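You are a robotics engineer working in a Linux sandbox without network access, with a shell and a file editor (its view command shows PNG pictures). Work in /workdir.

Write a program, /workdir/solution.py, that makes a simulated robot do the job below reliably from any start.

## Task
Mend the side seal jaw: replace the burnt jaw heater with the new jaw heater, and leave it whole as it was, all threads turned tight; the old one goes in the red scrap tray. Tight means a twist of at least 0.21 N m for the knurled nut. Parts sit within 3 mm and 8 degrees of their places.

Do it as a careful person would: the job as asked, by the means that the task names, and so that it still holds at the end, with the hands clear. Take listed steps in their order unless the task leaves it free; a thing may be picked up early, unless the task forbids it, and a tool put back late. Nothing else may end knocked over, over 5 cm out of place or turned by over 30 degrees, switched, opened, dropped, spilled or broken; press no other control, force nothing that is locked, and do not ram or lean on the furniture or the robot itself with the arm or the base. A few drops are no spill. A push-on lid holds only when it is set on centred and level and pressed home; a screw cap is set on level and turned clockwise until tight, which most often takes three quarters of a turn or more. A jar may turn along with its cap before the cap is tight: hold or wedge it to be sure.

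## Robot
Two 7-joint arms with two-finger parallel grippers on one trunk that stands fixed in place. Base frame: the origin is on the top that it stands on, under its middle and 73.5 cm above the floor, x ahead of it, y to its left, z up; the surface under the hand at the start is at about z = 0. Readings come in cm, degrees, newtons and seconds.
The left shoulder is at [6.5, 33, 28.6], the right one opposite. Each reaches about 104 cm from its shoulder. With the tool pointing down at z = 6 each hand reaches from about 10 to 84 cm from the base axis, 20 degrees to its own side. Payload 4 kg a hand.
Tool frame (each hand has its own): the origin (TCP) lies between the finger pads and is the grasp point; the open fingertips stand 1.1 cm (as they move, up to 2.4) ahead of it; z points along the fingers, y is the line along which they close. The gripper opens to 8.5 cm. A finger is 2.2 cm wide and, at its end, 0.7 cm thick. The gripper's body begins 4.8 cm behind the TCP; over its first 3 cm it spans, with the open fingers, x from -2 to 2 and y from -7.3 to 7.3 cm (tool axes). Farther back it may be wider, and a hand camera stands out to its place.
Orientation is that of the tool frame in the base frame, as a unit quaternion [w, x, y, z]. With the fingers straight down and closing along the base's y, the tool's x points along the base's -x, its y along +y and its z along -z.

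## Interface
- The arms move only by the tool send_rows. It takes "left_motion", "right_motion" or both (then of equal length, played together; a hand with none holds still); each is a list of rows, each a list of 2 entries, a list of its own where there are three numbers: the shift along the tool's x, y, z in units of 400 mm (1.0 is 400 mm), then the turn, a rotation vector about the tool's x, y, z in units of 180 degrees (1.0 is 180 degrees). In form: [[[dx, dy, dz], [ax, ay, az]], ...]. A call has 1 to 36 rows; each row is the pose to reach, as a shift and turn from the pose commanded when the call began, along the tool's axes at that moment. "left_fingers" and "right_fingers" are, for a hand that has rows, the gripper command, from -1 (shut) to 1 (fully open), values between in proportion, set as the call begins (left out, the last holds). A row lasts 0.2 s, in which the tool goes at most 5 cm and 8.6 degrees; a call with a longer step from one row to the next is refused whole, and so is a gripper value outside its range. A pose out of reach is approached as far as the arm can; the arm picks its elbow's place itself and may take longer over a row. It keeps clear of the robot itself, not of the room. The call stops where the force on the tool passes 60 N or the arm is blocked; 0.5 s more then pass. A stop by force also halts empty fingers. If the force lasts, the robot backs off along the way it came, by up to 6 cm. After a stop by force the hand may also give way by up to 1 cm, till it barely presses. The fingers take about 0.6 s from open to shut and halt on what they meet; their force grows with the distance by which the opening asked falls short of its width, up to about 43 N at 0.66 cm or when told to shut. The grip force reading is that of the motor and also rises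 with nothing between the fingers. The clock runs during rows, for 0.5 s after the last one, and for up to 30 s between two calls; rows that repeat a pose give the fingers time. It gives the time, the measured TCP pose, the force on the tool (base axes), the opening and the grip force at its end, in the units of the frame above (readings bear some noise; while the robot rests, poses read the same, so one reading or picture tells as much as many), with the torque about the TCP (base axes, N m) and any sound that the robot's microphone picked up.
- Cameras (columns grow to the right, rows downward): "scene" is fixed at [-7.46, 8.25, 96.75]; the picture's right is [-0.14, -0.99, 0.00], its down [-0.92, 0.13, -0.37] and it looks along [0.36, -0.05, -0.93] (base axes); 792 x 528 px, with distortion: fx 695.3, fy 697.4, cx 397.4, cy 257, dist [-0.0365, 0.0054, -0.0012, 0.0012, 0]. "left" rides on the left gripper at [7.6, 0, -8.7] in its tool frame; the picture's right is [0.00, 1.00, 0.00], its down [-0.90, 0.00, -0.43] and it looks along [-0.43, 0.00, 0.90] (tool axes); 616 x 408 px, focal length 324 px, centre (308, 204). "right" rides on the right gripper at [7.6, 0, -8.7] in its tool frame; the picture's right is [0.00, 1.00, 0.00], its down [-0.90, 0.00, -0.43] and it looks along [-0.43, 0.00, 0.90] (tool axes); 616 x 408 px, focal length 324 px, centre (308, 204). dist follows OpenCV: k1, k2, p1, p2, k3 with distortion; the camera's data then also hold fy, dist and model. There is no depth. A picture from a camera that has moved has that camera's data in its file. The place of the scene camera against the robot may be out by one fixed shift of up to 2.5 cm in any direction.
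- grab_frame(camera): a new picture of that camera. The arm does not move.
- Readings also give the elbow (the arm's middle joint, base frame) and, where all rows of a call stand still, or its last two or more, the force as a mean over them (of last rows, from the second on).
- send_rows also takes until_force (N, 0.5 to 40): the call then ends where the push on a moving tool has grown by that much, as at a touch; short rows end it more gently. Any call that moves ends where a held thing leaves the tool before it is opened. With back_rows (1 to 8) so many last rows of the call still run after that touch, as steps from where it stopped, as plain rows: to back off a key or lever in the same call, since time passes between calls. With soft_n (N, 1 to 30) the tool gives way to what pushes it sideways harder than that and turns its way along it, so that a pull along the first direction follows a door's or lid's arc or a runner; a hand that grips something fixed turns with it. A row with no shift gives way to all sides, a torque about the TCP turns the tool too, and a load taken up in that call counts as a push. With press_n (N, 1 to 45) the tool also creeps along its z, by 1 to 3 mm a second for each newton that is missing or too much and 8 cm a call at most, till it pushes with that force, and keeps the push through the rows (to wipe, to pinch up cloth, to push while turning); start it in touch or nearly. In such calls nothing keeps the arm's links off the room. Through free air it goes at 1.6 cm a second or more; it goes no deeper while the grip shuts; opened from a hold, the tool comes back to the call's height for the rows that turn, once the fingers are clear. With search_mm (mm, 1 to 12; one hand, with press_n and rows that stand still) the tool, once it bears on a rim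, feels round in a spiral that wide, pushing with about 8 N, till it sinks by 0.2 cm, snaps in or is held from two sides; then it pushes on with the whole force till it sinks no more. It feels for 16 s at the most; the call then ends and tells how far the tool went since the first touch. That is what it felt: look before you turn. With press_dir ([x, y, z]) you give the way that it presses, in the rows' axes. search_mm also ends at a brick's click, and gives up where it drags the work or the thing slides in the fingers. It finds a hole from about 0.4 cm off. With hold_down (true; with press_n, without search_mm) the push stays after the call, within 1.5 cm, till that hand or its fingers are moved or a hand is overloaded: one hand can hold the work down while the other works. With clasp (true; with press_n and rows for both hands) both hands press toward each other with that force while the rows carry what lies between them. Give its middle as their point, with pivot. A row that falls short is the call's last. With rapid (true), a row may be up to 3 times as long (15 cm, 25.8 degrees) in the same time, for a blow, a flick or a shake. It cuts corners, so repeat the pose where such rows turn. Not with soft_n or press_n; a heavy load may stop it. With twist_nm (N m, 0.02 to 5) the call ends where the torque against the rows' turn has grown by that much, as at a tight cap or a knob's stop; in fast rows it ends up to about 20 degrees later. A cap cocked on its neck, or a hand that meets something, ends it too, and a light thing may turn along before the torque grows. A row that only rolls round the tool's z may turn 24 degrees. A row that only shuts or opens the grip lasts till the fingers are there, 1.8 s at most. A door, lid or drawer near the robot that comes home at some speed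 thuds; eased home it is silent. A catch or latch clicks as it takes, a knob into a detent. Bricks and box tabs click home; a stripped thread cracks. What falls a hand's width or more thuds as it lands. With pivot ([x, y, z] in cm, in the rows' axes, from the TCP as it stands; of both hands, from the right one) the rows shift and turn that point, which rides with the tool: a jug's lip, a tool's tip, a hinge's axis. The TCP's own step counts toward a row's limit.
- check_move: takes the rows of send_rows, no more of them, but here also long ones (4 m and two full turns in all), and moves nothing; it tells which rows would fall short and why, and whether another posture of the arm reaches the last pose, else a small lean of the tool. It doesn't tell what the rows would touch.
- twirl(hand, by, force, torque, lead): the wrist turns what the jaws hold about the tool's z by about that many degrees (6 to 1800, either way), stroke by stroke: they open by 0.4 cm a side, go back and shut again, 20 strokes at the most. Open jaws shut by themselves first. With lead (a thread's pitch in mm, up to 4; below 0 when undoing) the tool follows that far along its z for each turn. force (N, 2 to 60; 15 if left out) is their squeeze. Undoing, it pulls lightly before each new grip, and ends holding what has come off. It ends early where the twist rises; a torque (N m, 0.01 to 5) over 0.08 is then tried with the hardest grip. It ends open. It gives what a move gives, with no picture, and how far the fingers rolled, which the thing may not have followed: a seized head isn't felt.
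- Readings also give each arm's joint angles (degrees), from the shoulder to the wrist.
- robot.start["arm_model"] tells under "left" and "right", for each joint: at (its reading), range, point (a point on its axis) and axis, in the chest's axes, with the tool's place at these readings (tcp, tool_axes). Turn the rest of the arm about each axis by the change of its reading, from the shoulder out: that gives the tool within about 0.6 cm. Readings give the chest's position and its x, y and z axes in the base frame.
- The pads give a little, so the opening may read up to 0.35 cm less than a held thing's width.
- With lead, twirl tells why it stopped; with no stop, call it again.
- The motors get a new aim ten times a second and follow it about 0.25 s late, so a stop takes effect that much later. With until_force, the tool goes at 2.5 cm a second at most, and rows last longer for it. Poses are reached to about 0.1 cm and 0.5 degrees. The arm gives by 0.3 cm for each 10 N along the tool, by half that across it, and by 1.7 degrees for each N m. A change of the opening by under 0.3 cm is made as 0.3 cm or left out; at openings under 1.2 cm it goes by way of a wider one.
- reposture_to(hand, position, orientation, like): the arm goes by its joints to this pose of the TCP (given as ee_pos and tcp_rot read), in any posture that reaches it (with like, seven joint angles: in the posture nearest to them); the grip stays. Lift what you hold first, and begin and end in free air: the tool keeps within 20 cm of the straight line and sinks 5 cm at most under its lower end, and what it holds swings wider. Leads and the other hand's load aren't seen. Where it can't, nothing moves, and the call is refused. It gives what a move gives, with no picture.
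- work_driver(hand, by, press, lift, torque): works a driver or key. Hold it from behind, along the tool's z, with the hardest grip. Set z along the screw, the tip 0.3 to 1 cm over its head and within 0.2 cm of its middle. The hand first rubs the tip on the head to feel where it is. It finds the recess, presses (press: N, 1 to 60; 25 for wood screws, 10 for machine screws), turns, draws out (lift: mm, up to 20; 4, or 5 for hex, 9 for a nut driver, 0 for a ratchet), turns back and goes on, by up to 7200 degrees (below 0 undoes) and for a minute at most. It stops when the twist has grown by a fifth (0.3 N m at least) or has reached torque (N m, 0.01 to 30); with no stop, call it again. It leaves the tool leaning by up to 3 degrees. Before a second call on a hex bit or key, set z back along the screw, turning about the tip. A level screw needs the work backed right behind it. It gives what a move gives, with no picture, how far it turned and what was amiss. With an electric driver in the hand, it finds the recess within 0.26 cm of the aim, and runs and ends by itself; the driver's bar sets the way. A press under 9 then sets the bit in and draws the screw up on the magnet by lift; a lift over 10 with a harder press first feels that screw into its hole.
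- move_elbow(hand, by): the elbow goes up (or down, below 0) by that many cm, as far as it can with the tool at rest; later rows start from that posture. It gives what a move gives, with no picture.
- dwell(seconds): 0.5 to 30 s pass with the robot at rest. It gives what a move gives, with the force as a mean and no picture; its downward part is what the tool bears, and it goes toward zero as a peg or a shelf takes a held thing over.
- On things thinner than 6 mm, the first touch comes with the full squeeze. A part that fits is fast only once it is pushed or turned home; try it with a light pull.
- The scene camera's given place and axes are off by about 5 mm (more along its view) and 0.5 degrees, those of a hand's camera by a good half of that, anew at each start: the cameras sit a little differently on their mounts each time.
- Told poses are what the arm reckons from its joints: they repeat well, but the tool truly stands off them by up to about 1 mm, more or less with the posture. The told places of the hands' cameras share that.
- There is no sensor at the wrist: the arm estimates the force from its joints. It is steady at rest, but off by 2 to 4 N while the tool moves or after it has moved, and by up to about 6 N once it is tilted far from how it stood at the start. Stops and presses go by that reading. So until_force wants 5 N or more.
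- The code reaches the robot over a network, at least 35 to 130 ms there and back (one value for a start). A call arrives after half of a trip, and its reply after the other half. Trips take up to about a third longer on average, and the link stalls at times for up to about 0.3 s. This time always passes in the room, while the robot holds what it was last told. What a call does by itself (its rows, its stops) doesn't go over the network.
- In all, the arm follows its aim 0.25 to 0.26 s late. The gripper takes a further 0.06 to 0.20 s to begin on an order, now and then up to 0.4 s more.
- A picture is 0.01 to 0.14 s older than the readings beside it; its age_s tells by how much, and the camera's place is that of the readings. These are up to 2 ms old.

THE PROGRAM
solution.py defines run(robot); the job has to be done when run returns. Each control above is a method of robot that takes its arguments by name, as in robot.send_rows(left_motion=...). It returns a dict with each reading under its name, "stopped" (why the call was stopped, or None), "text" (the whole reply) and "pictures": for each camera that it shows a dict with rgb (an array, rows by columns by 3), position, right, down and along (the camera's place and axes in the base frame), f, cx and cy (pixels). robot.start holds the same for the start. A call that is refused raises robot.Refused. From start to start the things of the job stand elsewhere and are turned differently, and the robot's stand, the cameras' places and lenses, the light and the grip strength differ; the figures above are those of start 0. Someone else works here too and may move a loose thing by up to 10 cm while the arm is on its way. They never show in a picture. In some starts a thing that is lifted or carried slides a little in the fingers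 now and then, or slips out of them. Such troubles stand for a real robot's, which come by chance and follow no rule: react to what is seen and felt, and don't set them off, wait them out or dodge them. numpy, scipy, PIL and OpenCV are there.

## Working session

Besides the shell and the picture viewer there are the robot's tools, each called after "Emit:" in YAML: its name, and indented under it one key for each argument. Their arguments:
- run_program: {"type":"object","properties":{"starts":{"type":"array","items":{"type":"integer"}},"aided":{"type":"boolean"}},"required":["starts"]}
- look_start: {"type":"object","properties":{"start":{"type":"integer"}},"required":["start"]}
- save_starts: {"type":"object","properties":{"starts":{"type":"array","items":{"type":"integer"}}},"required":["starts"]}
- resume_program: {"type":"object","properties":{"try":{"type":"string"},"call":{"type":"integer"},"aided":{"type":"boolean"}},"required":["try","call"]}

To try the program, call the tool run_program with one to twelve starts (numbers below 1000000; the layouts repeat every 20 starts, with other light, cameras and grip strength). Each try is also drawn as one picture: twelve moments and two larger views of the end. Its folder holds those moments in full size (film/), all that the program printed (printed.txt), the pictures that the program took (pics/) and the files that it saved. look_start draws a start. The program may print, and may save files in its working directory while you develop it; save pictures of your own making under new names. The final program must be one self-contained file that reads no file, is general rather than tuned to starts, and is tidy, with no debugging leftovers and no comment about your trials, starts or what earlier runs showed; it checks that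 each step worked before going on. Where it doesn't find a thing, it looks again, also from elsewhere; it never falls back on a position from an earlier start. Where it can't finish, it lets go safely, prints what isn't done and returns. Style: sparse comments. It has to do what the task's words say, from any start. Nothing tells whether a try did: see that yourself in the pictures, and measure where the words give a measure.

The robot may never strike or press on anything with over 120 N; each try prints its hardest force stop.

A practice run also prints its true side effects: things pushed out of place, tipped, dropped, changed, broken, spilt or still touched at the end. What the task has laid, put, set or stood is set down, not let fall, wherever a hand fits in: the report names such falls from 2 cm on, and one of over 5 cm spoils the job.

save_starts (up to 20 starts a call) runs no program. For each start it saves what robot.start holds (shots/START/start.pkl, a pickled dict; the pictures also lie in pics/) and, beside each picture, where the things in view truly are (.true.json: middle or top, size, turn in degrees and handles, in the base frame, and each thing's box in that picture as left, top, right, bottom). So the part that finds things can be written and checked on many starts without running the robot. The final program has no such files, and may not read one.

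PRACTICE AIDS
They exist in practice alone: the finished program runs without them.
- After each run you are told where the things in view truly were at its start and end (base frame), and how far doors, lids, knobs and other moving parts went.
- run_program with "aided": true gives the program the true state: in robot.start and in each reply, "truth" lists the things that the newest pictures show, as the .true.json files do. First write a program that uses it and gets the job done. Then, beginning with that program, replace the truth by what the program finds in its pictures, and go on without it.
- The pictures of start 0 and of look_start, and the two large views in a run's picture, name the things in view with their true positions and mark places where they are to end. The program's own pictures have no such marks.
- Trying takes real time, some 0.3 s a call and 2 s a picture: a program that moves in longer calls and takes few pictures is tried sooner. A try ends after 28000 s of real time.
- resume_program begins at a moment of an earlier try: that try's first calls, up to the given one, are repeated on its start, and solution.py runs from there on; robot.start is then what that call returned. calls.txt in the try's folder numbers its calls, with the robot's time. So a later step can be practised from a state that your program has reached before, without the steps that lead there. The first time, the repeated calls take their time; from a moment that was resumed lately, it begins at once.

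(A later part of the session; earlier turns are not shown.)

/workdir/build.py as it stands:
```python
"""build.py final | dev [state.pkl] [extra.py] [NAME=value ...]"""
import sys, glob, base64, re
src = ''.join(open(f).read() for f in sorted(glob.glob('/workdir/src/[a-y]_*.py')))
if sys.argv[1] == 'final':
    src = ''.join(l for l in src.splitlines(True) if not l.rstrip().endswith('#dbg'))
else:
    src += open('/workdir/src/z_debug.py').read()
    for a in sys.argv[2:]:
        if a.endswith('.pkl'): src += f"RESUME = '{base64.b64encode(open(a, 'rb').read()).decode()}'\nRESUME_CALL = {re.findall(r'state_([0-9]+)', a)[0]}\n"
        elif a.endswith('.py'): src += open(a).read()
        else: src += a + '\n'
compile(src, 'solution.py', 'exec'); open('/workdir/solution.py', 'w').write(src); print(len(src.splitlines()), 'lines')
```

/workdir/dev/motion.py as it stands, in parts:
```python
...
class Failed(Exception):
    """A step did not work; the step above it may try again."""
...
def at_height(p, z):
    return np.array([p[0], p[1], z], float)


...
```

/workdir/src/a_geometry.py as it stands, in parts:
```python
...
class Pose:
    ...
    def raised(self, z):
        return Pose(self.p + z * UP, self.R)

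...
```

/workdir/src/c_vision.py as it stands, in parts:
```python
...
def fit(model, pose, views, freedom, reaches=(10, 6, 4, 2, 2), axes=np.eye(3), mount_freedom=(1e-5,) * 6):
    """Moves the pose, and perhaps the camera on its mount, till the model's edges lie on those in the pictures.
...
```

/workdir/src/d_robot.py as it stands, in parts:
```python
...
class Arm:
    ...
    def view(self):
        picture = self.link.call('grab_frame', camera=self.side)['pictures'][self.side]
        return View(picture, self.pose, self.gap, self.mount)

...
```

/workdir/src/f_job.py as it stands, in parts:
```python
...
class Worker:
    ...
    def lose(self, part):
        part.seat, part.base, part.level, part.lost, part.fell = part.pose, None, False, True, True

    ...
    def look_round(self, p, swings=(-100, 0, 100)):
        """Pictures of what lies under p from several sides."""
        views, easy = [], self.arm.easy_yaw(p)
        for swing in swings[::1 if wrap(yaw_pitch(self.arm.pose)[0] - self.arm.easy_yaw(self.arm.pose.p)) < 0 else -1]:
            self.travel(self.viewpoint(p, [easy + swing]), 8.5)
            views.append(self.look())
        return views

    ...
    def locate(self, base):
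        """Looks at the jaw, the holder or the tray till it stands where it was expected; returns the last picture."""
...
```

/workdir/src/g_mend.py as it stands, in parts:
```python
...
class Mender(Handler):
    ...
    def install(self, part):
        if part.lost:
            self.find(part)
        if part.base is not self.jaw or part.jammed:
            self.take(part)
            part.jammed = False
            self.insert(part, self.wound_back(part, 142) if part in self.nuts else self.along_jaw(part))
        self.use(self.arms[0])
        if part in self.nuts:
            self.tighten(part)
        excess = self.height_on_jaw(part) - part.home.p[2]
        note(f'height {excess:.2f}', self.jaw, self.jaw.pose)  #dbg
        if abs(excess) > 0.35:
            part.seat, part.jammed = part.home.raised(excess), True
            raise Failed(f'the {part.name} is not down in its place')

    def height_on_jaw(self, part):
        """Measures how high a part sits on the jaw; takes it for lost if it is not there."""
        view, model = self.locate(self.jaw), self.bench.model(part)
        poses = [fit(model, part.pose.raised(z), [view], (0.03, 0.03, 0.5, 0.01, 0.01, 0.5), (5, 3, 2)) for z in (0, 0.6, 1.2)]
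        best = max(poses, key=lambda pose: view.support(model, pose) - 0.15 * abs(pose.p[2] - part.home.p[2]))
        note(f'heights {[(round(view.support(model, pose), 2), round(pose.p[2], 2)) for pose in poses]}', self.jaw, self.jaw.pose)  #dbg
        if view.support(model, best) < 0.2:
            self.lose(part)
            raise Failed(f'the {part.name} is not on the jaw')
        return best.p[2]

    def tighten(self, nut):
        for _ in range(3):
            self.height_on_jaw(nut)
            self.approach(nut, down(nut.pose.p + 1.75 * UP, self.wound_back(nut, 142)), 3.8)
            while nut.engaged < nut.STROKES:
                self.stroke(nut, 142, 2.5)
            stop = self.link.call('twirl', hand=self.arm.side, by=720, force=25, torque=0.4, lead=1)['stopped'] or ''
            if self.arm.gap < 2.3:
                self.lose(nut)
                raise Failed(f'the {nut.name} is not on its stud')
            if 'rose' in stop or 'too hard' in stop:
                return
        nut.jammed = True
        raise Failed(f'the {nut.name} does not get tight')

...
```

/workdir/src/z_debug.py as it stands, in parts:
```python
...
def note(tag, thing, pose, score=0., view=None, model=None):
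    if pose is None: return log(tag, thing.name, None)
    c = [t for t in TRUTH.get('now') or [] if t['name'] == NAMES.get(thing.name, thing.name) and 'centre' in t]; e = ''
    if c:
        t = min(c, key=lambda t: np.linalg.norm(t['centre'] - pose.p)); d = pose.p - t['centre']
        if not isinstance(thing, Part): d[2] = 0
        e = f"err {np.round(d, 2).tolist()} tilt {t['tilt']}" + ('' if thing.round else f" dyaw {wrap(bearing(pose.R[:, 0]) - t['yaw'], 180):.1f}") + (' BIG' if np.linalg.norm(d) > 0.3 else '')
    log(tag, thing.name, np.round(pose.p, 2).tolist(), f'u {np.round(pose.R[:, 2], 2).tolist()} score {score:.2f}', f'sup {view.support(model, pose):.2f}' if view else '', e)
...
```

```bash
cd /workdir && sed -i 's/1\.75/PINCH/g' src/f_job.py src/g_mend.py && sed -i 's/^STILL = .*/&\nPINCH = 1.75  # how far ahead of the TCP the fingertips take a part/' src/a_geometry.py && sed -n 1,22p src/a_geometry.py && python3 dev/t42.py && python3 dev/t41.py | cut -c1-75 && STEADY=1 python3 dev/t39.py
```

```text
"""Replaces the burnt heater of the side seal jaw.

Everything is found by fitting models of the parts to the hand cameras' pictures. Lengths are in cm, angles in degrees.
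"""
import contextlib
import copy
import functools
import itertools

import cv2
import numpy as np
from scipy.ndimage import maximum_filter1d
from scipy.spatial.transform import Rotation as Rot

UP = np.array([0., 0., 1.])
STILL = [[0., 0., 0.], [0., 0., 0.]]
PINCH = 1.75  # how far ahead of the TCP the fingertips take a part


class Failed(Exception):
    """A step did not work; the step above it may try again."""

heater 44 true tilts [0, 0, 0, 0, 1, 1, 1, 1, 1, 1, 1, 1, 1, 1, 1, 1, 1, 1, 1, 1, 2, 2, 2, 2, 2, 2, 2, 2, 2, 2, 2, 3, 3, 3, 3, 3, 3, 3, 3, 4, 4, 4, 7, 15]
    ('025/216', 37, 'heater', 15, 7, [0.3, 0.2])
    ('030/46', 40, 'heater', 4, 0, [0.2, 0.2])
    ('031/55', 37, 'heater', 4, 0, [0.1, 0.3])
    ('031/64', 34, 'heater', 4, 0, [0.1, 0.1])
nut 19 true tilts [0, 0, 0, 1, 1, 1, 1, 1, 2, 2, 11, 13, 17, 17, 18, 19, 20, 20, 21]
bar 9 true tilts [0, 0, 0, 0, 0, 1, 1, 1, 1]
guard 12 true tilts [0, 0, 0, 0, 0, 0, 0, 0, 0, 0, 0, 1]
('025_start207', 39, 'new heater', 88, [-0.0, 0.2], 0, ['hold 0.49'])
('025_start207', 44, 'new heater', 2, [0.0, -0.2], 0, ['hold 0.75'])
('025_start244', 61, 'second nut', 91, [0.0, 0.0], 0, ['flip False -0.17', 
('025_start244', 66, 'second nut', 1, [0.1, 0.2], 0, ['flip False -0.37', '
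('030_start58', 54, 'new heater', 87, [-0.1, 0.7], 0, ['hold 0.45'])
('030_start58', 55, 'new heater', 87, [-0.0, 0.1], 0, ['hold 0.40'])
('030_start58', 56, 'new heater', 87, [-0.1, 0.3], 0, ['hold 0.37'])
('030_start58', 57, 'new heater', 87, [0.0, 0.1], 0, ['hold 0.59'])
('030_start58', 62, 'new heater', 2, [0.1, -0.3], 0, ['hold 0.57'])
('030_start58', 67, 'new heater', 3, [0.1, -0.2], 0, ['hold 0.57'])
('030_start58', 72, 'new heater', 2, [0.0, -0.2], 0, ['hold 0.59'])
('030_start58', 77, 'new heater', 88, [0.0, -0.0], 0, ['hold 0.59'])
('030_start58', 82, 'new heater', 2, [0.0, -0.2], 0, ['hold 0.58'])
('030_start58', 87, 'new heater', 88, [0.1, -0.2], 0, ['hold 0.53'])
('030_start58', 92, 'new heater', 2, [0.0, -0.2], 0, ['hold 0.67'])
('030_start58', 97, 'new heater', 88, [-0.0, 0.1], 0, ['hold 0.42'])
('030_start58', 102, 'new heater', 3, [0.1, -0.4], 0, ['hold 0.51'])
('030_start58', 107, 'new heater', 88, [-0.0, -0.1], 0, ['hold 0.49'])
('030_start58', 112, 'new heater', 2, [0.0, -0.3], 0, ['hold 0.56'])
('030_start58', 117, 'new heater', 88, [0.1, -0.2], 0, ['hold 0.52'])
('030_start58', 122, 'new heater', 2, [0.1, -0.3], 0, ['hold 0.60'])
('030_start58', 127, 'new heater', 88, [-0.2, 0.3], 0, ['hold 0.40'])
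('030_start58', 132, 'new heater', 2, [0.0, -0.3], 0, ['hold 0.65'])
('030_start58', 137, 'new heater', 88, [0.1, -0.0], 0, ['hold 0.42'])
('030_start58', 142, 'new heater', 6, [0.1, -0.7], 0, ['hold 0.43'])
('030_start58', 147, 'new heater', 88, [-0.0, -0.0], 0, ['hold 0.47'])
('028_start315', 218, False, [0.03, 0.0, 4.45], np.float64(0.0))
('028_start315', 230, False, [-0.03, -0.0, 4.51], np.float64(0.0))
('028_start315', 240, False, [-0.07, -0.0, 4.51], np.float64(-0.0))
('028_start312', 348, False, [-0.08, 0.0, 1.89], np.float64(-0.0))
('028_start312', 354, True, [-0.05, 0.0, 1.85], np.float64(-3.0))
('028_start312', 360, True, [-0.06, 0.0, 1.86], np.float64(-3.0))
('028_start312', 362, True, [-0.03, 0.0, 1.84], np.float64(-3.0))
('028_start312', 370, True, [-0.04, 0.0, 1.89], np.float64(-3.0))
('028_start312', 385, True, [-0.02, 0.0, 1.87], np.float64(-3.0))
heater False 0 97 bad: [('207', 25, 0.26, 0.0), ('303', 25, 0.28, 0.0)]
heater False -0.5 97 bad: [('207', 25, 0.29, 0.0)]
heater False -0.9 97 bad: [('207', 25, 0.26, 0.0)]
heater True 0 74 bad: []
heater True -0.5 74 bad: [('213', 35, -0.5, 0.0), ('315', 32, -0.5, 0.0)]
nut False 0 137 bad: []
nut False -0.5 137 bad: []
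nut False -0.9 137 bad: []
nut True 0 86 bad: []
nut True -0.5 86 bad: []
bar False 0 75 bad: []
bar False -0.5 75 bad: []
bar False -0.9 75 bad: []
bar True 0 49 bad: []
bar True -0.5 49 bad: []
guard False 0 79 bad: []
guard False -0.5 79 bad: []
guard False -0.9 79 bad: []
guard True 0 56 bad: []
guard True -0.5 56 bad: []
```

```bash
cd /workdir && python3 build.py final && cp solution.py old/solution_final_4.py && python3 -m pyflakes solution.py 2>/dev/null | head; python3 dev/fake.py 3 2>&1 | tail -3
```

```text
1527 lines
   [burnt jaw heater falls 3.3 to [ 30.5 -10.3   1.2] up [ 0. -1. -0.]]
The heater is replaced and both nuts are tight.
clock 579 cpu 36 views 58 [('knurl', [4.6, 0.0, 13.7], 1.0, 2160.0), ('knurl', [-4.6, -0.0, 13.7], 1.0, 2160.0), ('heat ', [0.0, 0.0, 11.5], 1.0, 0), ('termi', [0.0, 0.0, 11.8], 1.0, 0), ('burnt', [-1.7, -0.0, 1.2], -0.0, 0), ('jaw h', [2.1, -0.0, 7.2], 1.0, 0), ('jaw h', [-2.1, -0.0, 7.2], 1.0, 0)]
```

Emit:
run_program:
  starts: [400,401,402,403,404,405,406,407,408,409]

```text
start 400: the program ran to its end; ended at 800 s after 332 calls; force stops 0; side effects: none; picture: runs/032_start400/film.png
truly, at the start (base frame, cm): side seal jaw middle [28.8, 14.5, 7.2], turned -64.0 degrees; jaw heater middle [43.1, -14.4, 5.0], turned -121.0 degrees; terminal bar middle [28.8, 14.5, 11.8], turned -64.0 degrees; heat guard middle [28.8, 14.5, 11.5], turned -64.0 degrees; knurled nut middle [26.8, 18.6, 13.7], turned -64.0 degrees; knurled nut middle [30.8, 10.4, 13.7], turned -64.0 degrees; red scrap tray top [25.5, -22.0, 0.4], turned -90.0 degrees; leaflet middle [54.7, 15.5, 13.3], turned -89.0 degrees; heater holder middle [39.6, -20.1, 1.7], turned -121.0 degrees; scrap tray middle [25.5, -22.0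, 2.5], turned -90.0 degrees
truly, at the end (base frame, cm): side seal jaw middle [28.8, 14.5, 7.2], turned -65.0 degrees; terminal bar middle [28.7, 14.5, 11.7], turned -65.0 degrees; heat guard middle [28.8, 14.5, 11.5], turned -65.0 degrees; knurled nut middle [26.8, 18.6, 13.7], turned -81.0 degrees; knurled nut middle [30.8, 10.3, 13.7], turned 120.0 degrees; burnt jaw heater middle [25.3, -23.8, 1.1], turned -159.0 degrees; red scrap tray top [25.5, -22.0, 0.4], turned -90.0 degrees; leaflet middle [54.7, 15.5, 13.3], turned -89.0 degrees
The heater is replaced and both nuts are tight.

start 401: the program ran to its end; ended at 796 s after 334 calls; force stops 0; side effects: none; picture: runs/032_start401/film.png
truly, at the start (base frame, cm): side seal jaw middle [40.8, 9.5, 7.2], turned -115.0 degrees; jaw heater middle [51.0, -6.6, 5.0], turned -119.0 degrees; terminal bar middle [40.8, 9.5, 11.8], turned -115.0 degrees; heat guard middle [40.8, 9.5, 11.5], turned -115.0 degrees; knurled nut middle [42.8, 13.6, 13.7], turned -115.0 degrees; knurled nut middle [38.9, 5.3, 13.7], turned -115.0 degrees; heater holder middle [47.8, -12.5, 1.7], turned -119.0 degrees; scrap tray middle [30.5, -17.0, 2.5], turned -90.0 degrees; leaflet middle [66.3, 9.5, 13.3], turned -89.0 degrees
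truly, at the end (base frame, cm): side seal jaw middle [40.7, 9.5, 7.2], turned -115.0 degrees; jaw heater middle [41.7, 11.4, 7.2], turned 167.0 degrees; terminal bar middle [40.8, 9.5, 11.7], turned -116.0 degrees; heat guard middle [40.8, 9.5, 11.5], turned -115.0 degrees; knurled nut middle [42.7, 13.7, 13.7], turned -121.0 degrees; knurled nut middle [38.8, 5.4, 13.7], turned 65.0 degrees; burnt jaw heater middle [30.3, -18.8, 1.1], turned -154.0 degrees; red scrap tray top [30.5, -17.0, 0.4], turned -90.0 degrees; leaflet middle [66.3, 9.5, 13.3], turned -89.0 degrees; heater holder middle [47.8, -12.5, 1.7], turned -119.0 degrees; scrap tray middle [30.5, -17.0, 2.5], turned -90.0 degrees
The heater is replaced and both nuts are tight.

start 402: the program ran to its end; ended at 814 s after 336 calls; force stops 0; side effects: none; picture: runs/032_start402/film.png
truly, at the start (base frame, cm): side seal jaw middle [29.0, 21.1, 7.2], turned -104.0 degrees; jaw heater middle [51.7, -11.1, 5.0], turned -98.0 degrees; jaw heater middle [28.5, 19.1, 7.2], turned -104.0 degrees; heat probe middle [29.0, 21.1, 7.9], turned -104.0 degrees; terminal bar middle [29.0, 21.1, 11.8], turned -104.0 degrees; heat guard middle [29.0, 21.1, 11.5], turned -104.0 degrees; knurled nut middle [30.1, 25.6, 13.7], turned -104.0 degrees; knurled nut middle [27.9, 16.7, 13.7], turned -104.0 degrees; burnt jaw heater middle [29.5, 23.2, 7.2], turned -104.0 degrees; red scrap tray top [30.5, -17.0, 0.4], turned -90.0 degrees; scrap tray middle [30.5, -17.0, 2.5], turned -90.0 degrees; leaflet middle [64.4, 22.5, 13.3], turned -92.0 degrees; heater holder middle [50.8, -17.7, 1.7], turned -98.0 degrees
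truly, at the end (base frame, cm): side seal jaw middle [29.1, 21.1, 7.2], turned -104.0 degrees; jaw heater middle [29.6, 23.1, 7.2], turned -165.0 degrees; jaw heater middle [28.6, 19.1, 7.2], turned -104.0 degrees; heat probe middle [29.1, 21.1, 7.9], turned -104.0 degrees; terminal bar middle [29.1, 21.0, 11.7], turned -104.0 degrees; heat guard middle [29.1, 21.1, 11.5], turned -104.0 degrees; knurled nut middle [30.2, 25.6, 13.7], turned 172.0 degrees; knurled nut middle [27.9, 16.6, 13.7], turned 86.0 degrees; burnt jaw heater middle [30.5, -18.8, 1.1], turned -20.0 degrees; red scrap tray top [30.5, -17.0, 0.4], turned -90.0 degrees; leaflet middle [64.4, 22.5, 13.3], turned -92.0 degrees
The heater is replaced and both nuts are tight.

start 403: the program ran to its end; ended at 784 s after 337 calls; force stops 0; side effects: none; picture: runs/032_start403/film.png
truly, at the start (base frame, cm): side seal jaw middle [31.4, 31.5, 7.2], turned -125.0 degrees; jaw heater middle [48.9, -6.4, 5.0], turned -100.0 degrees; jaw heater middle [30.2, 29.7, 7.2], turned -125.0 degrees; terminal bar middle [31.4, 31.5, 11.8], turned -125.0 degrees; heat guard middle [31.4, 31.5, 11.5], turned -125.0 degrees; knurled nut middle [34.1, 35.2, 13.7], turned -125.0 degrees; knurled nut middle [28.8, 27.7, 13.7], turned -125.0 degrees; burnt jaw heater middle [32.6, 33.2, 7.2], turned -125.0 degrees; red scrap tray top [30.5, -12.0, 0.4], turned -90.0 degrees; scrap tray middle [30.5, -12.0, 2.5], turned -90.0 degrees; heater holder middle [47.8, -13.0, 1.7], turned -100.0 degrees; leaflet middle [64.8, 20.2, 13.3], turned -94.0 degrees
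truly, at the end (base frame, cm): side seal jaw middle [31.5, 31.5, 7.2], turned -125.0 degrees; jaw heater middle [32.7, 33.2, 7.2], turned -3.0 degrees; jaw heater middle [30.3, 29.7, 7.2], turned -125.0 degrees; terminal bar middle [31.5, 31.5, 11.7], turned -126.0 degrees; heat guard middle [31.6, 31.5, 11.5], turned -125.0 degrees; knurled nut middle [34.1, 35.2, 13.7], turned 116.0 degrees; knurled nut middle [28.8, 27.7, 13.7], turned 55.0 degrees; burnt jaw heater middle [30.4, -9.7, 1.1], turned 11.0 degrees; red scrap tray top [30.5, -12.0, 0.4], turned -90.0 degrees; leaflet middle [64.8, 20.2, 13.3], turned -94.0 degrees
The heater is replaced and both nuts are tight.

start 404: the program ran to its end; ended at 772 s after 349 calls; force stops 0; side effects: none; picture: runs/032_start404/film.png
truly, at the start (base frame, cm): side seal jaw middle [33.8, 5.5, 7.2], turned -54.0 degrees; jaw heater middle [41.1, -12.5, 5.0], turned -61.0 degrees; jaw heater middle [35.1, 3.8, 7.2], turned -54.0 degrees; heat probe middle [33.8, 5.5, 7.9], turned -54.0 degrees; terminal bar middle [33.8, 5.5, 11.8], turned -54.0 degrees; heat guard middle [33.8, 5.5, 11.5], turned -54.0 degrees; knurled nut middle [31.2, 9.2, 13.7], turned -54.0 degrees; knurled nut middle [36.5, 1.8, 13.7], turned -54.0 degrees; burnt jaw heater middle [32.6, 7.2, 7.2], turned -54.0 degrees; red scrap tray top [30.5, -27.0, 0.4], turned -90.0 degrees; heater holder middle [44.3, -18.4, 1.7], turned -61.0 degrees; scrap tray middle [30.5, -27.0, 2.5], turned -90.0 degrees; leaflet middle [65.8, 2.4, 13.3], turned -91.0 degrees
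truly, at the end (base frame, cm): side seal jaw middle [33.8, 5.6, 7.2], turned -53.0 degrees; jaw heater middle [32.6, 7.3, 7.2], turned -62.0 degrees; jaw heater middle [35.1, 3.9, 7.2], turned -53.0 degrees; heat probe middle [33.8, 5.6, 7.9], turned -53.0 degrees; terminal bar middle [33.8, 5.6, 11.7], turned -53.0 degrees; heat guard middle [33.8, 5.6, 11.5], turned -53.0 degrees; knurled nut middle [31.1, 9.2, 13.7], turned 109.0 degrees; knurled nut middle [36.6, 1.9, 13.7], turned 112.0 degrees; burnt jaw heater middle [30.6, -28.9, 1.1], turned -18.0 degrees; red scrap tray top [30.5, -27.0, 0.4], turned -90.0 degrees; leaflet middle [65.8, 2.4, 13.3], turned -91.0 degrees; heater holder middle [44.3, -18.4, 1.7], turned -61.0 degrees; scrap tray middle [30.5, -27.0, 2.5], turned -90.0 degrees
the heat guard is not between the fingers; trying again
The heater is replaced and both nuts are tight.

start 405: the program ran to its end; ended at 809 s after 333 calls; force stops 0; side effects: none; picture: runs/032_start405/film.png
truly, at the start (base frame, cm): side seal jaw middle [29.7, 9.3, 7.2], turned -120.0 degrees; jaw heater middle [46.7, -4.4, 5.0], turned -97.0 degrees; terminal bar middle [29.7, 9.3, 11.8], turned -120.0 degrees; heat guard middle [29.7, 9.3, 11.5], turned -120.0 degrees; knurled nut middle [32.0, 13.2, 13.7], turned -120.0 degrees; knurled nut middle [27.4, 5.3, 13.7], turned -120.0 degrees; red scrap tray top [30.5, -17.0, 0.4], turned -90.0 degrees; scrap tray middle [30.5, -17.0, 2.5], turned -90.0 degrees; heater holder middle [45.9, -11.1, 1.7], turned -97.0 degrees; leaflet middle [64.9, 3.1, 13.3], turned -86.0 degrees
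truly, at the end (base frame, cm): side seal jaw middle [29.7, 9.3, 7.2], turned -120.0 degrees; heat guard middle [29.8, 9.3, 11.5], turned -120.0 degrees; knurled nut middle [32.0, 13.3, 13.7], turned 67.0 degrees; knurled nut middle [27.4, 5.3, 13.7], turned 68.0 degrees; burnt jaw heater middle [30.5, -18.6, 1.1], turned -70.0 degrees; red scrap tray top [30.5, -17.0, 0.4], turned -90.0 degrees; heater holder middle [45.9, -11.1, 1.7], turned -97.0 degrees; scrap tray middle [30.5, -17.0, 2.5], turned -90.0 degrees; leaflet middle [64.9, 3.1, 13.3], turned -86.0 degrees
The heater is replaced and both nuts are tight.

start 406: the program ran to its end; ended at 1095 s after 486 calls; force stops 0; side effects: none; picture: runs/032_start406/film.png
truly, at the start (base frame, cm): side seal jaw middle [13.3, 3.5, 7.2], turned -71.0 degrees; jaw heater middle [36.4, -8.8, 5.0], turned -81.0 degrees; terminal bar middle [13.3, 3.5, 11.8], turned -71.0 degrees; heat guard middle [13.3, 3.5, 11.5], turned -71.0 degrees; knurled nut middle [11.7, 7.9, 13.7], turned -71.0 degrees; knurled nut middle [14.8, -0.8, 13.7], turned -71.0 degrees; leaflet middle [55.7, -1.0, 13.3], turned -90.0 degrees; heater holder middle [37.5, -15.5, 1.7], turned -81.0 degrees; scrap tray middle [20.5, -22.0, 2.5], turned -90.0 degrees
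truly, at the end (base frame, cm): side seal jaw middle [13.4, 3.4, 7.2], turned -70.0 degrees; terminal bar middle [13.5, 3.4, 11.7], turned -70.0 degrees; heat guard middle [13.5, 3.4, 11.5], turned -70.0 degrees; knurled nut middle [11.9, 7.8, 13.7], turned 175.0 degrees; knurled nut middle [15.0, -0.9, 13.7], turned 46.0 degrees; burnt jaw heater middle [20.4, -23.6, 1.1], turned -154.0 degrees; red scrap tray top [20.5, -22.0, 0.4], turned -90.0 degrees; scrap tray middle [20.5, -22.0, 2.5], turned -90.0 degrees; heater holder middle [37.5, -15.5, 1.7], turned -81.0 degrees
the first nut is not between the fingers; trying again
the second nut is not between the fingers; trying again
the second nut is not down in its place; trying again
the second nut is not between the fingers; trying again
The heater is replaced and both nuts are tight.

start 407: the program ran to its end; ended at 827 s after 334 calls; force stops 0; side effects: none; picture: runs/032_start407/film.png
truly, at the start (base frame, cm): side seal jaw middle [22.2, 19.8, 7.2], turned -29.0 degrees; jaw heater middle [39.8, -10.3, 5.0], turned -79.0 degrees; jaw heater middle [24.0, 18.8, 7.2], turned -29.0 degrees; heat probe middle [22.2, 19.8, 7.9], turned -29.0 degrees; terminal bar middle [22.2, 19.8, 11.8], turned -29.0 degrees; heat guard middle [22.2, 19.8, 11.5], turned -29.0 degrees; knurled nut middle [18.2, 22.0, 13.7], turned -29.0 degrees; knurled nut middle [26.2, 17.6, 13.7], turned -29.0 degrees; burnt jaw heater middle [20.4, 20.8, 7.2], turned -29.0 degrees; leaflet middle [59.2, 5.8, 13.3], turned -89.0 degrees; heater holder middle [41.2, -16.9, 1.7], turned -79.0 degrees; scrap tray middle [25.5, -22.0, 2.5], turned -90.0 degrees; cup liner middle [43.0, 94.0, 2.0],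 turned -90.0 degrees; cup liner middle [36.0, 94.0, 2.0], turned -90.0 degrees
truly, at the end (base frame, cm): side seal jaw middle [22.2, 19.8, 7.2], turned -29.0 degrees; jaw heater middle [20.3, 20.8, 7.2], turned -142.0 degrees; jaw heater middle [24.0, 18.7, 7.2], turned -29.0 degrees; heat probe middle [22.1, 19.7, 7.9], turned -29.0 degrees; terminal bar middle [22.2, 19.7, 11.7], turned -29.0 degrees; heat guard middle [22.2, 19.6, 11.5], turned -29.0 degrees; knurled nut middle [18.1, 22.0, 13.7], turned 136.0 degrees; knurled nut middle [26.2, 17.5, 13.7], turned 109.0 degrees; burnt jaw heater middle [25.3, -24.2, 1.1], turned 80.0 degrees; red scrap tray top [25.5, -22.0, 0.4], turned -90.0 degrees
The heater is replaced and both nuts are tight.

start 408: the program ran to its end; ended at 870 s after 340 calls; force stops 0; side effects: none; picture: runs/032_start408/film.png
truly, at the start (base frame, cm): side seal jaw middle [35.0, 11.6, 7.2], turned -90.0 degrees; jaw heater middle [43.0, -3.1, 5.0], turned -105.0 degrees; terminal bar middle [35.0, 11.6, 11.8], turned -90.0 degrees; heat guard middle [35.0, 11.6, 11.5], turned -90.0 degrees; knurled nut middle [35.0, 16.2, 13.7], turned -90.0 degrees; knurled nut middle [35.1, 7.0, 13.7], turned -90.0 degrees; red scrap tray top [25.5, -12.0, 0.4], turned -90.0 degrees; leaflet middle [60.6, 19.9, 13.3], turned -87.0 degrees; heater holder middle [41.3, -9.7, 1.7], turned -105.0 degrees; scrap tray middle [25.5, -12.0, 2.5], turned -90.0 degrees
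truly, at the end (base frame, cm): side seal jaw middle [34.9, 11.6, 7.2], turned -90.0 degrees; terminal bar middle [34.8, 11.6, 11.7], turned -90.0 degrees; heat guard middle [34.8, 11.7, 11.5], turned -90.0 degrees; knurled nut middle [34.9, 16.2, 13.7], turned -113.0 degrees; knurled nut middle [34.9, 7.0, 13.7], turned -21.0 degrees; burnt jaw heater middle [25.4, -14.1, 1.1], turned -43.0 degrees; leaflet middle [60.6, 19.9, 13.3], turned -87.0 degrees; heater holder middle [41.3, -9.7, 1.7], turned -105.0 degrees; scrap tray middle [25.5, -12.0, 2.5], turned -90.0 degrees
The heater is replaced and both nuts are tight.

start 409: the program ran to its end; ended at 779 s after 331 calls; force stops 0; side effects: none; picture: runs/032_start409/film.png
truly, at the start (base frame, cm): side seal jaw middle [22.7, 16.3, 7.2], turned -138.0 degrees; jaw heater middle [51.0, -9.7, 5.0], turned -118.0 degrees; jaw heater middle [21.2, 14.9, 7.2], turned -138.0 degrees; heat probe middle [22.7, 16.3, 7.9], turned -138.0 degrees; terminal bar middle [22.7, 16.3, 11.8], turned -138.0 degrees; heat guard middle [22.7, 16.3, 11.5], turned -138.0 degrees; knurled nut middle [26.1, 19.4, 13.7], turned -138.0 degrees; knurled nut middle [19.4, 13.2, 13.7], turned -138.0 degrees; burnt jaw heater middle [24.3, 17.7, 7.2], turned -138.0 degrees; red scrap tray top [30.5, -12.0, 0.4], turned -90.0 degrees; scrap tray middle [30.5, -12.0, 2.5], turned -90.0 degrees; leaflet middle [59.0, 20.8, 13.3], turned -94.0 degrees; heater holder middle [47.8, -15.7, 1.7], turned -118.0 degrees
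truly, at the end (base frame, cm): side seal jaw middle [22.8, 16.3, 7.2], turned -137.0 degrees; jaw heater middle [24.3, 17.7, 7.2], turned -102.0 degrees; jaw heater middle [21.2, 14.9, 7.2], turned -137.0 degrees; heat probe middle [22.8, 16.3, 7.9], turned -137.0 degrees; terminal bar middle [22.7, 16.3, 11.7], turned -137.0 degrees; heat guard middle [22.8, 16.3, 11.5], turned -137.0 degrees; knurled nut middle [26.2, 19.4, 13.7], turned 52.0 degrees; knurled nut middle [19.4, 13.2, 13.7], turned 22.0 degrees; burnt jaw heater middle [30.4, -13.1, 1.1], turned -76.0 degrees; red scrap tray top [30.5, -12.0, 0.4], turned -90.0 degrees; scrap tray middle [30.5, -12.0, 2.5], turned -90.0 degrees; leaflet middle [59.0, 20.8, 13.3], turned -94.0 degrees
The heater is replaced and both nuts are tight.
```

```bash
cd /workdir && cmp solution.py old/solution_final_4.py && python3 dev/chk.py 032; ls runs/032_start406 runs/032_start406/pics | head -30 | tr '\n' ' '; echo; grep -n "twirl" runs/032_start406/calls.txt | cut -c1-200; ls runs/032_start406/pics | grep png | tr '\n' ' '
```

```text
runs/032_start406: calls.txt film film.png pics printed.txt solution.py  runs/032_start406/pics: 000_left.json 000_left.png 000_right.json 000_right.png 000_scene.json 000_scene.png 004_right.json 004_right.png 008_left.json 008_left.png 014_left.json 014_left.png 019_left.json 019_left.png 024_left.json 024_left.png 029_left.json 029_left.png 034_left.json 034_left.png 040_left.json 
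310:310 665.7 s twirl
380:380 830.8 s twirl
481:481 1088.7 s twirl
000_left.png 000_right.png 000_scene.png 004_right.png 008_left.png 014_left.png 019_left.png 024_left.png 029_left.png 034_left.png 040_left.png 092_left.png 099_left.png 103_left.png 109_left.png 153_left.png 159_left.png 163_left.png 166_left.png 172_left.png 176_left.png 179_left.png 183_left.png 188_left.png 193_left.png 196_left.png 198_left.png 203_left.png 209_left.png 219_left.png 223_left.png 225_left.png 227_left.png 231_left.png 237_left.png 241_left.png 247_left.png 250_left.png 253_left.png 258_left.png 262_left.png 265_left.png 269_left.png 272_left.png 277_left.png 281_left.png 284_left.png 288_left.png 293_left.png 299_left.png 303_left.png 308_left.png 313_left.png 317_left.png 322_left.png 361_left.png 365_left.png 369_left.png 374_left.png 377_left.png 382_left.png 388_left.png 392_left.png 397_left.png 435_left.png 437_left.png 442_left.png 446_left.png 451_left.png 490_left.png 493_left.png 498_left.png 504_left.png 541_left.png 
```

View /tmp/chk.png

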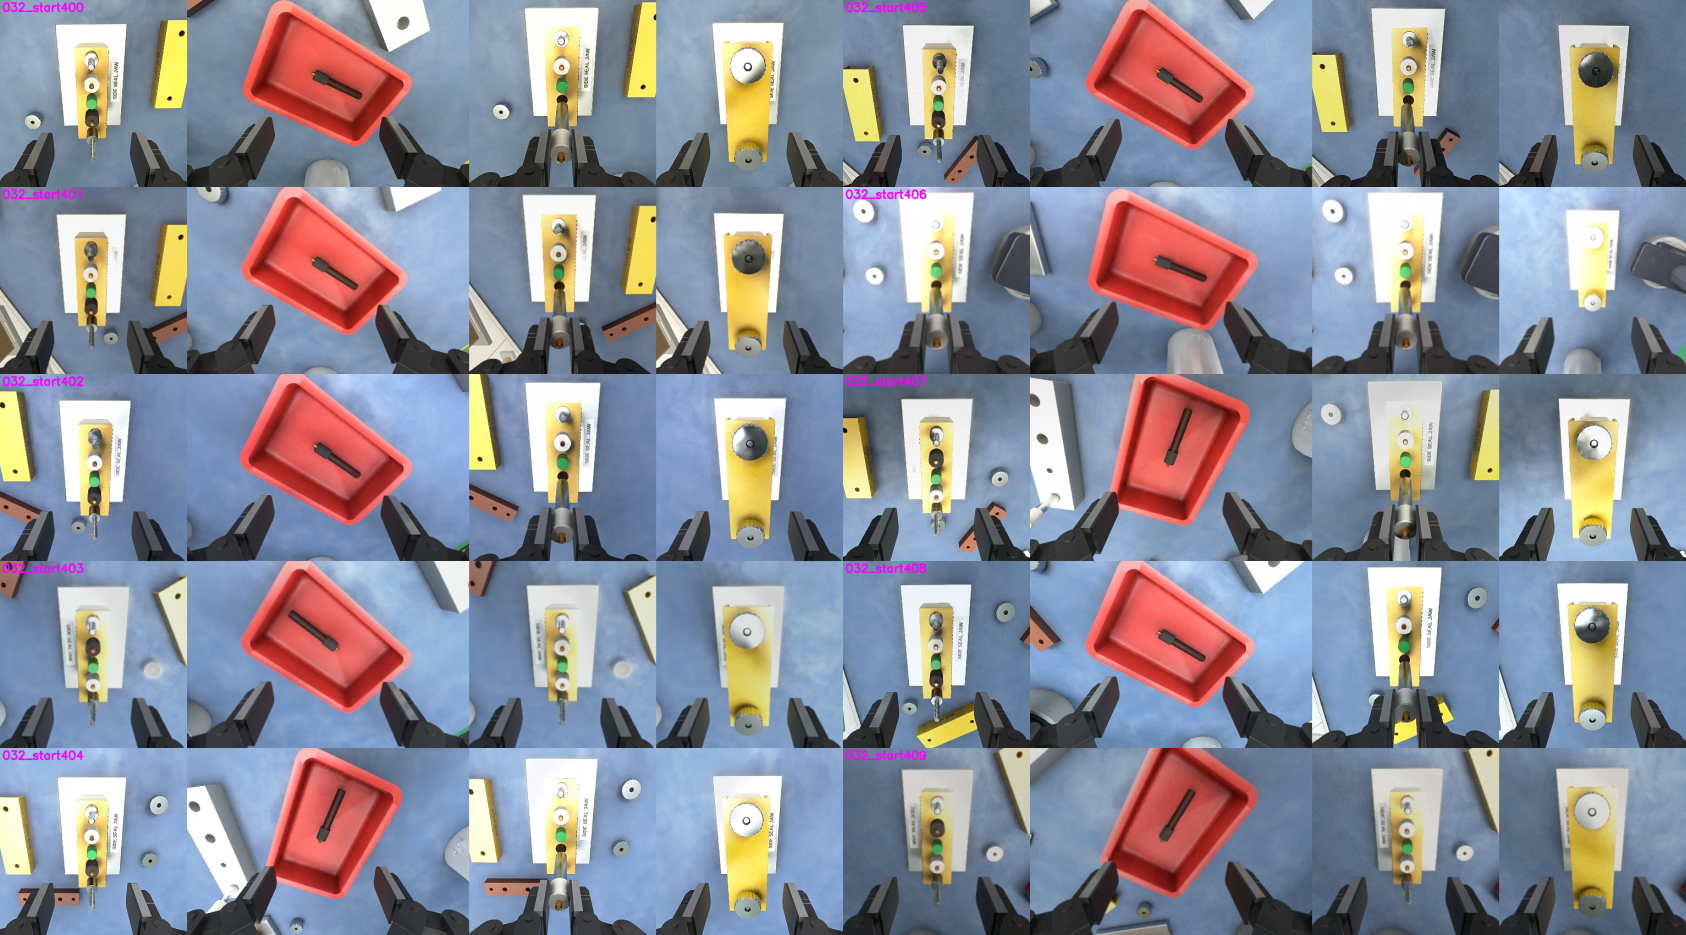

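```bash
cd /workdir && cat dev/pm.py; python3 dev/pm.py runs/032_start406 317,322,392,397,435,541 3
```

```text
"""pm.py DIR n1,n2,... [ncols] [crop]: montage of a try's own pictures"""
import sys, glob, cv2, numpy as np, json
d=sys.argv[1]; ns=sys.argv[2].split(','); nc=int(sys.argv[3]) if len(sys.argv)>3 else 4
ims=[]
for n in ns:
    f=[f for f in glob.glob(f'/workdir/runs/{d}/pics/{int(n):03d}_*.png') if 'scene' not in f][0]
    im=cv2.imread(f)
    if len(sys.argv)>4: im=cv2.resize(im[130:400,218:398],None,fx=2,fy=2,interpolation=cv2.INTER_CUBIC)
    j=json.load(open(f[:-4]+'.json')); print(n,j['position'],round(np.degrees(np.arccos(-j['along'][2]))-25.5,1))
    cv2.putText(im,n,(4,20),0,0.7,(255,0,255),2); ims.append(im)
while len(ims)%nc: ims.append(ims[0]*0)
cv2.imwrite('/tmp/m.png',np.vstack([np.hstack(ims[i:i+nc]) for i in range(0,len(ims),nc)]))Traceback (most recent call last):
  File "/workdir/dev/pm.py", line 6, in <module>
    f=[f for f in glob.glob(f'/workdir/runs/{d}/pics/{int(n):03d}_*.png') if 'scene' not in f][0]
      ~~~~~~~~~~~~~~~~~~~~~~~~~~~~~~~~~~~~~~~~~~~~~~~~~~~~~~~~~~~~~~~~~~~~~~~~~~~~~~~~~~~~~~~~^^^
IndexError: list index out of range
```

View /tmp/m.png

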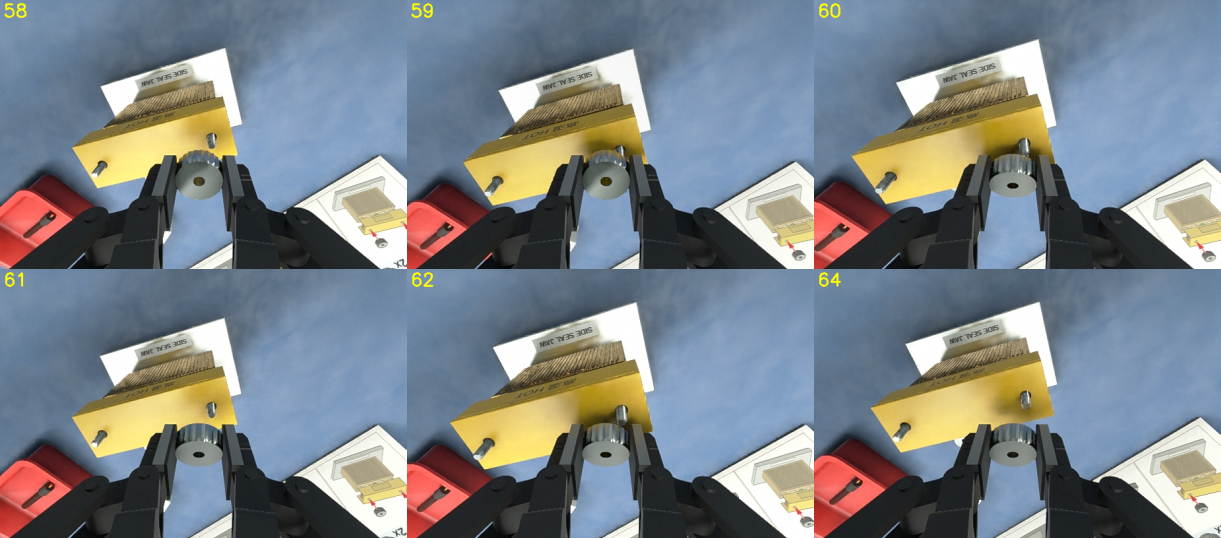

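```bash
cd /workdir && python3 dev/pm.py 032_start406 317,322,392,397,435,541 2
```

```text
317 [15.88, -3.71, 38.28] -0.1
322 [19.31, 6.51, 24.82] 0.0
392 [15.83, -3.69, 38.18] 0.1
397 [22.36, -2.15, 24.75] -0.4
435 [15.87, -3.82, 38.29] 0.2
541 [16.12, -3.77, 38.21] 0.1
```

View /tmp/m.png

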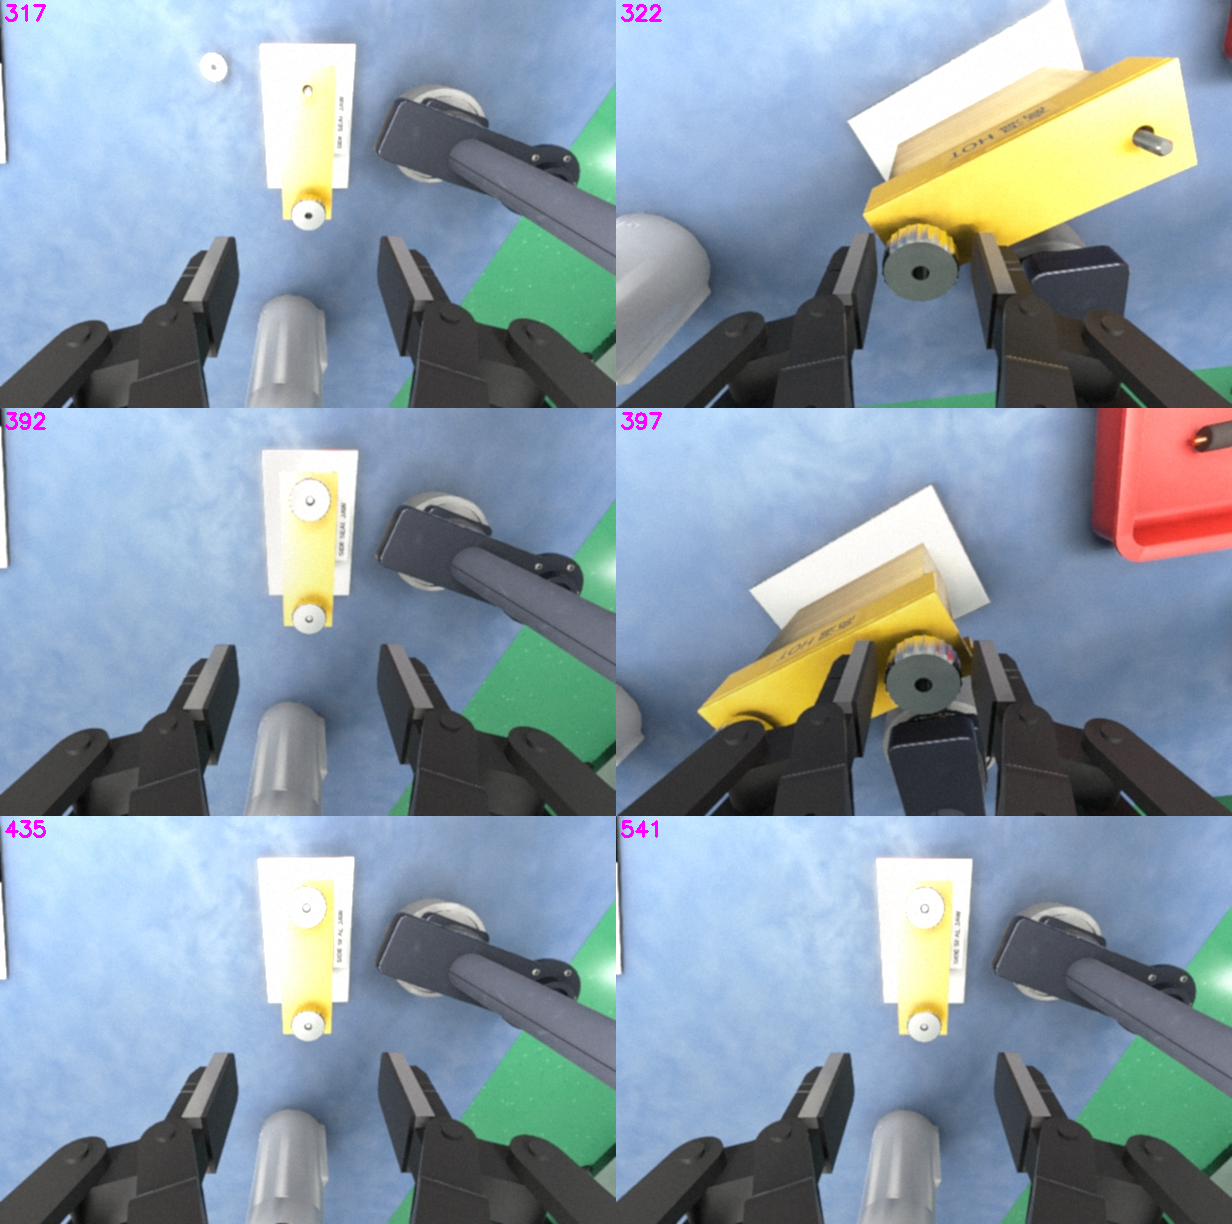

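```bash
cd /workdir && cp -r src old/src_032 && python3 - <<'E'
p='/workdir/src/g_mend.py'; s=open(p).read()
a=s.index("    def height_on_jaw(self"); b=s.index("    def tighten(self")
new='''    def excess_height(self, part):
        """How far a part sits above its seat on the jaw, seen from more sides if it seems amiss; takes it for lost if it is not there."""
        def measured(z):
            pose = fit(model, part.pose.raised(z), views, (0.03, 0.03, 0.5, 0.01, 0.01, 0.5), (5, 3, 2))
            return pose.p[2] - part.pose.p[2], np.mean([view.support(model, pose) for view in views])
        model = self.bench.model(part)
        for again in (False, True):
            views = self.look_round(at_height(part.pose.p, 21)) if again else [self.locate(self.jaw)]
            excess, support = max(map(measured, (0, 0.6, 1.2)), key=lambda found: found[1] - 0.15 * abs(found[0]))
            note(f'heights {part.name} {again} {excess:.2f} {np.round(list(map(measured, (0, 0.6, 1.2))), 2).tolist()}', self.jaw, self.jaw.pose)  #dbg
            if globals().get('AGAIN') and not again: continue  #dbg
            if support > 0.2 and (again or abs(excess) < 0.35):
                return excess
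        self.lose(part)
        raise Failed(f'the {part.name} is not on the jaw')

'''
s=s[:a]+new+s[b:]
s=s.replace("excess = self.height_on_jaw(part) - part.home.p[2]","excess = self.excess_height(part)").replace("self.height_on_jaw(nut)","self.excess_height(nut)")
s=s.replace("        note(f'height {excess:.2f}', self.jaw, self.jaw.pose)  #dbg\n","")
open(p,'w').write(s)
E
grep -n "height_on_jaw" src/*.py dev/*.py; echo "AGAIN = True" > dev/x_again.py; python3 build.py dev dev/x_again.py && python3 dev/fake.py 6 2>&1 | tail -3; grep heights log.txt | cut -c1-110; ls
```

```text
1639 lines
   [burnt jaw heater falls 3.2 to [ 20.5 -23.7   1.2] up [-0.  1.  0.]]
The heater is replaced and both nuts are tight.
clock 747 cpu 42 views 79 [('knurl', [4.6, 0.0, 13.7], 1.0, 2160.0), ('knurl', [-4.6, -0.0, 13.7], 1.0, 2160.0), ('heat ', [0.0, 0.0, 11.5], 1.0, 0), ('termi', [0.0, 0.0, 11.8], 1.0, 0), ('burnt', [1.7, 0.0, 1.2], 0.0, 0), ('jaw h', [2.1, 0.0, 7.2], 1.0, 0), ('jaw h', [-2.1, -0.0, 7.2], 1.0, 0)]
build.py
dev
old
pics
runs
shots
solution.py
src
start0grep: log.txt: No such file or directory
```

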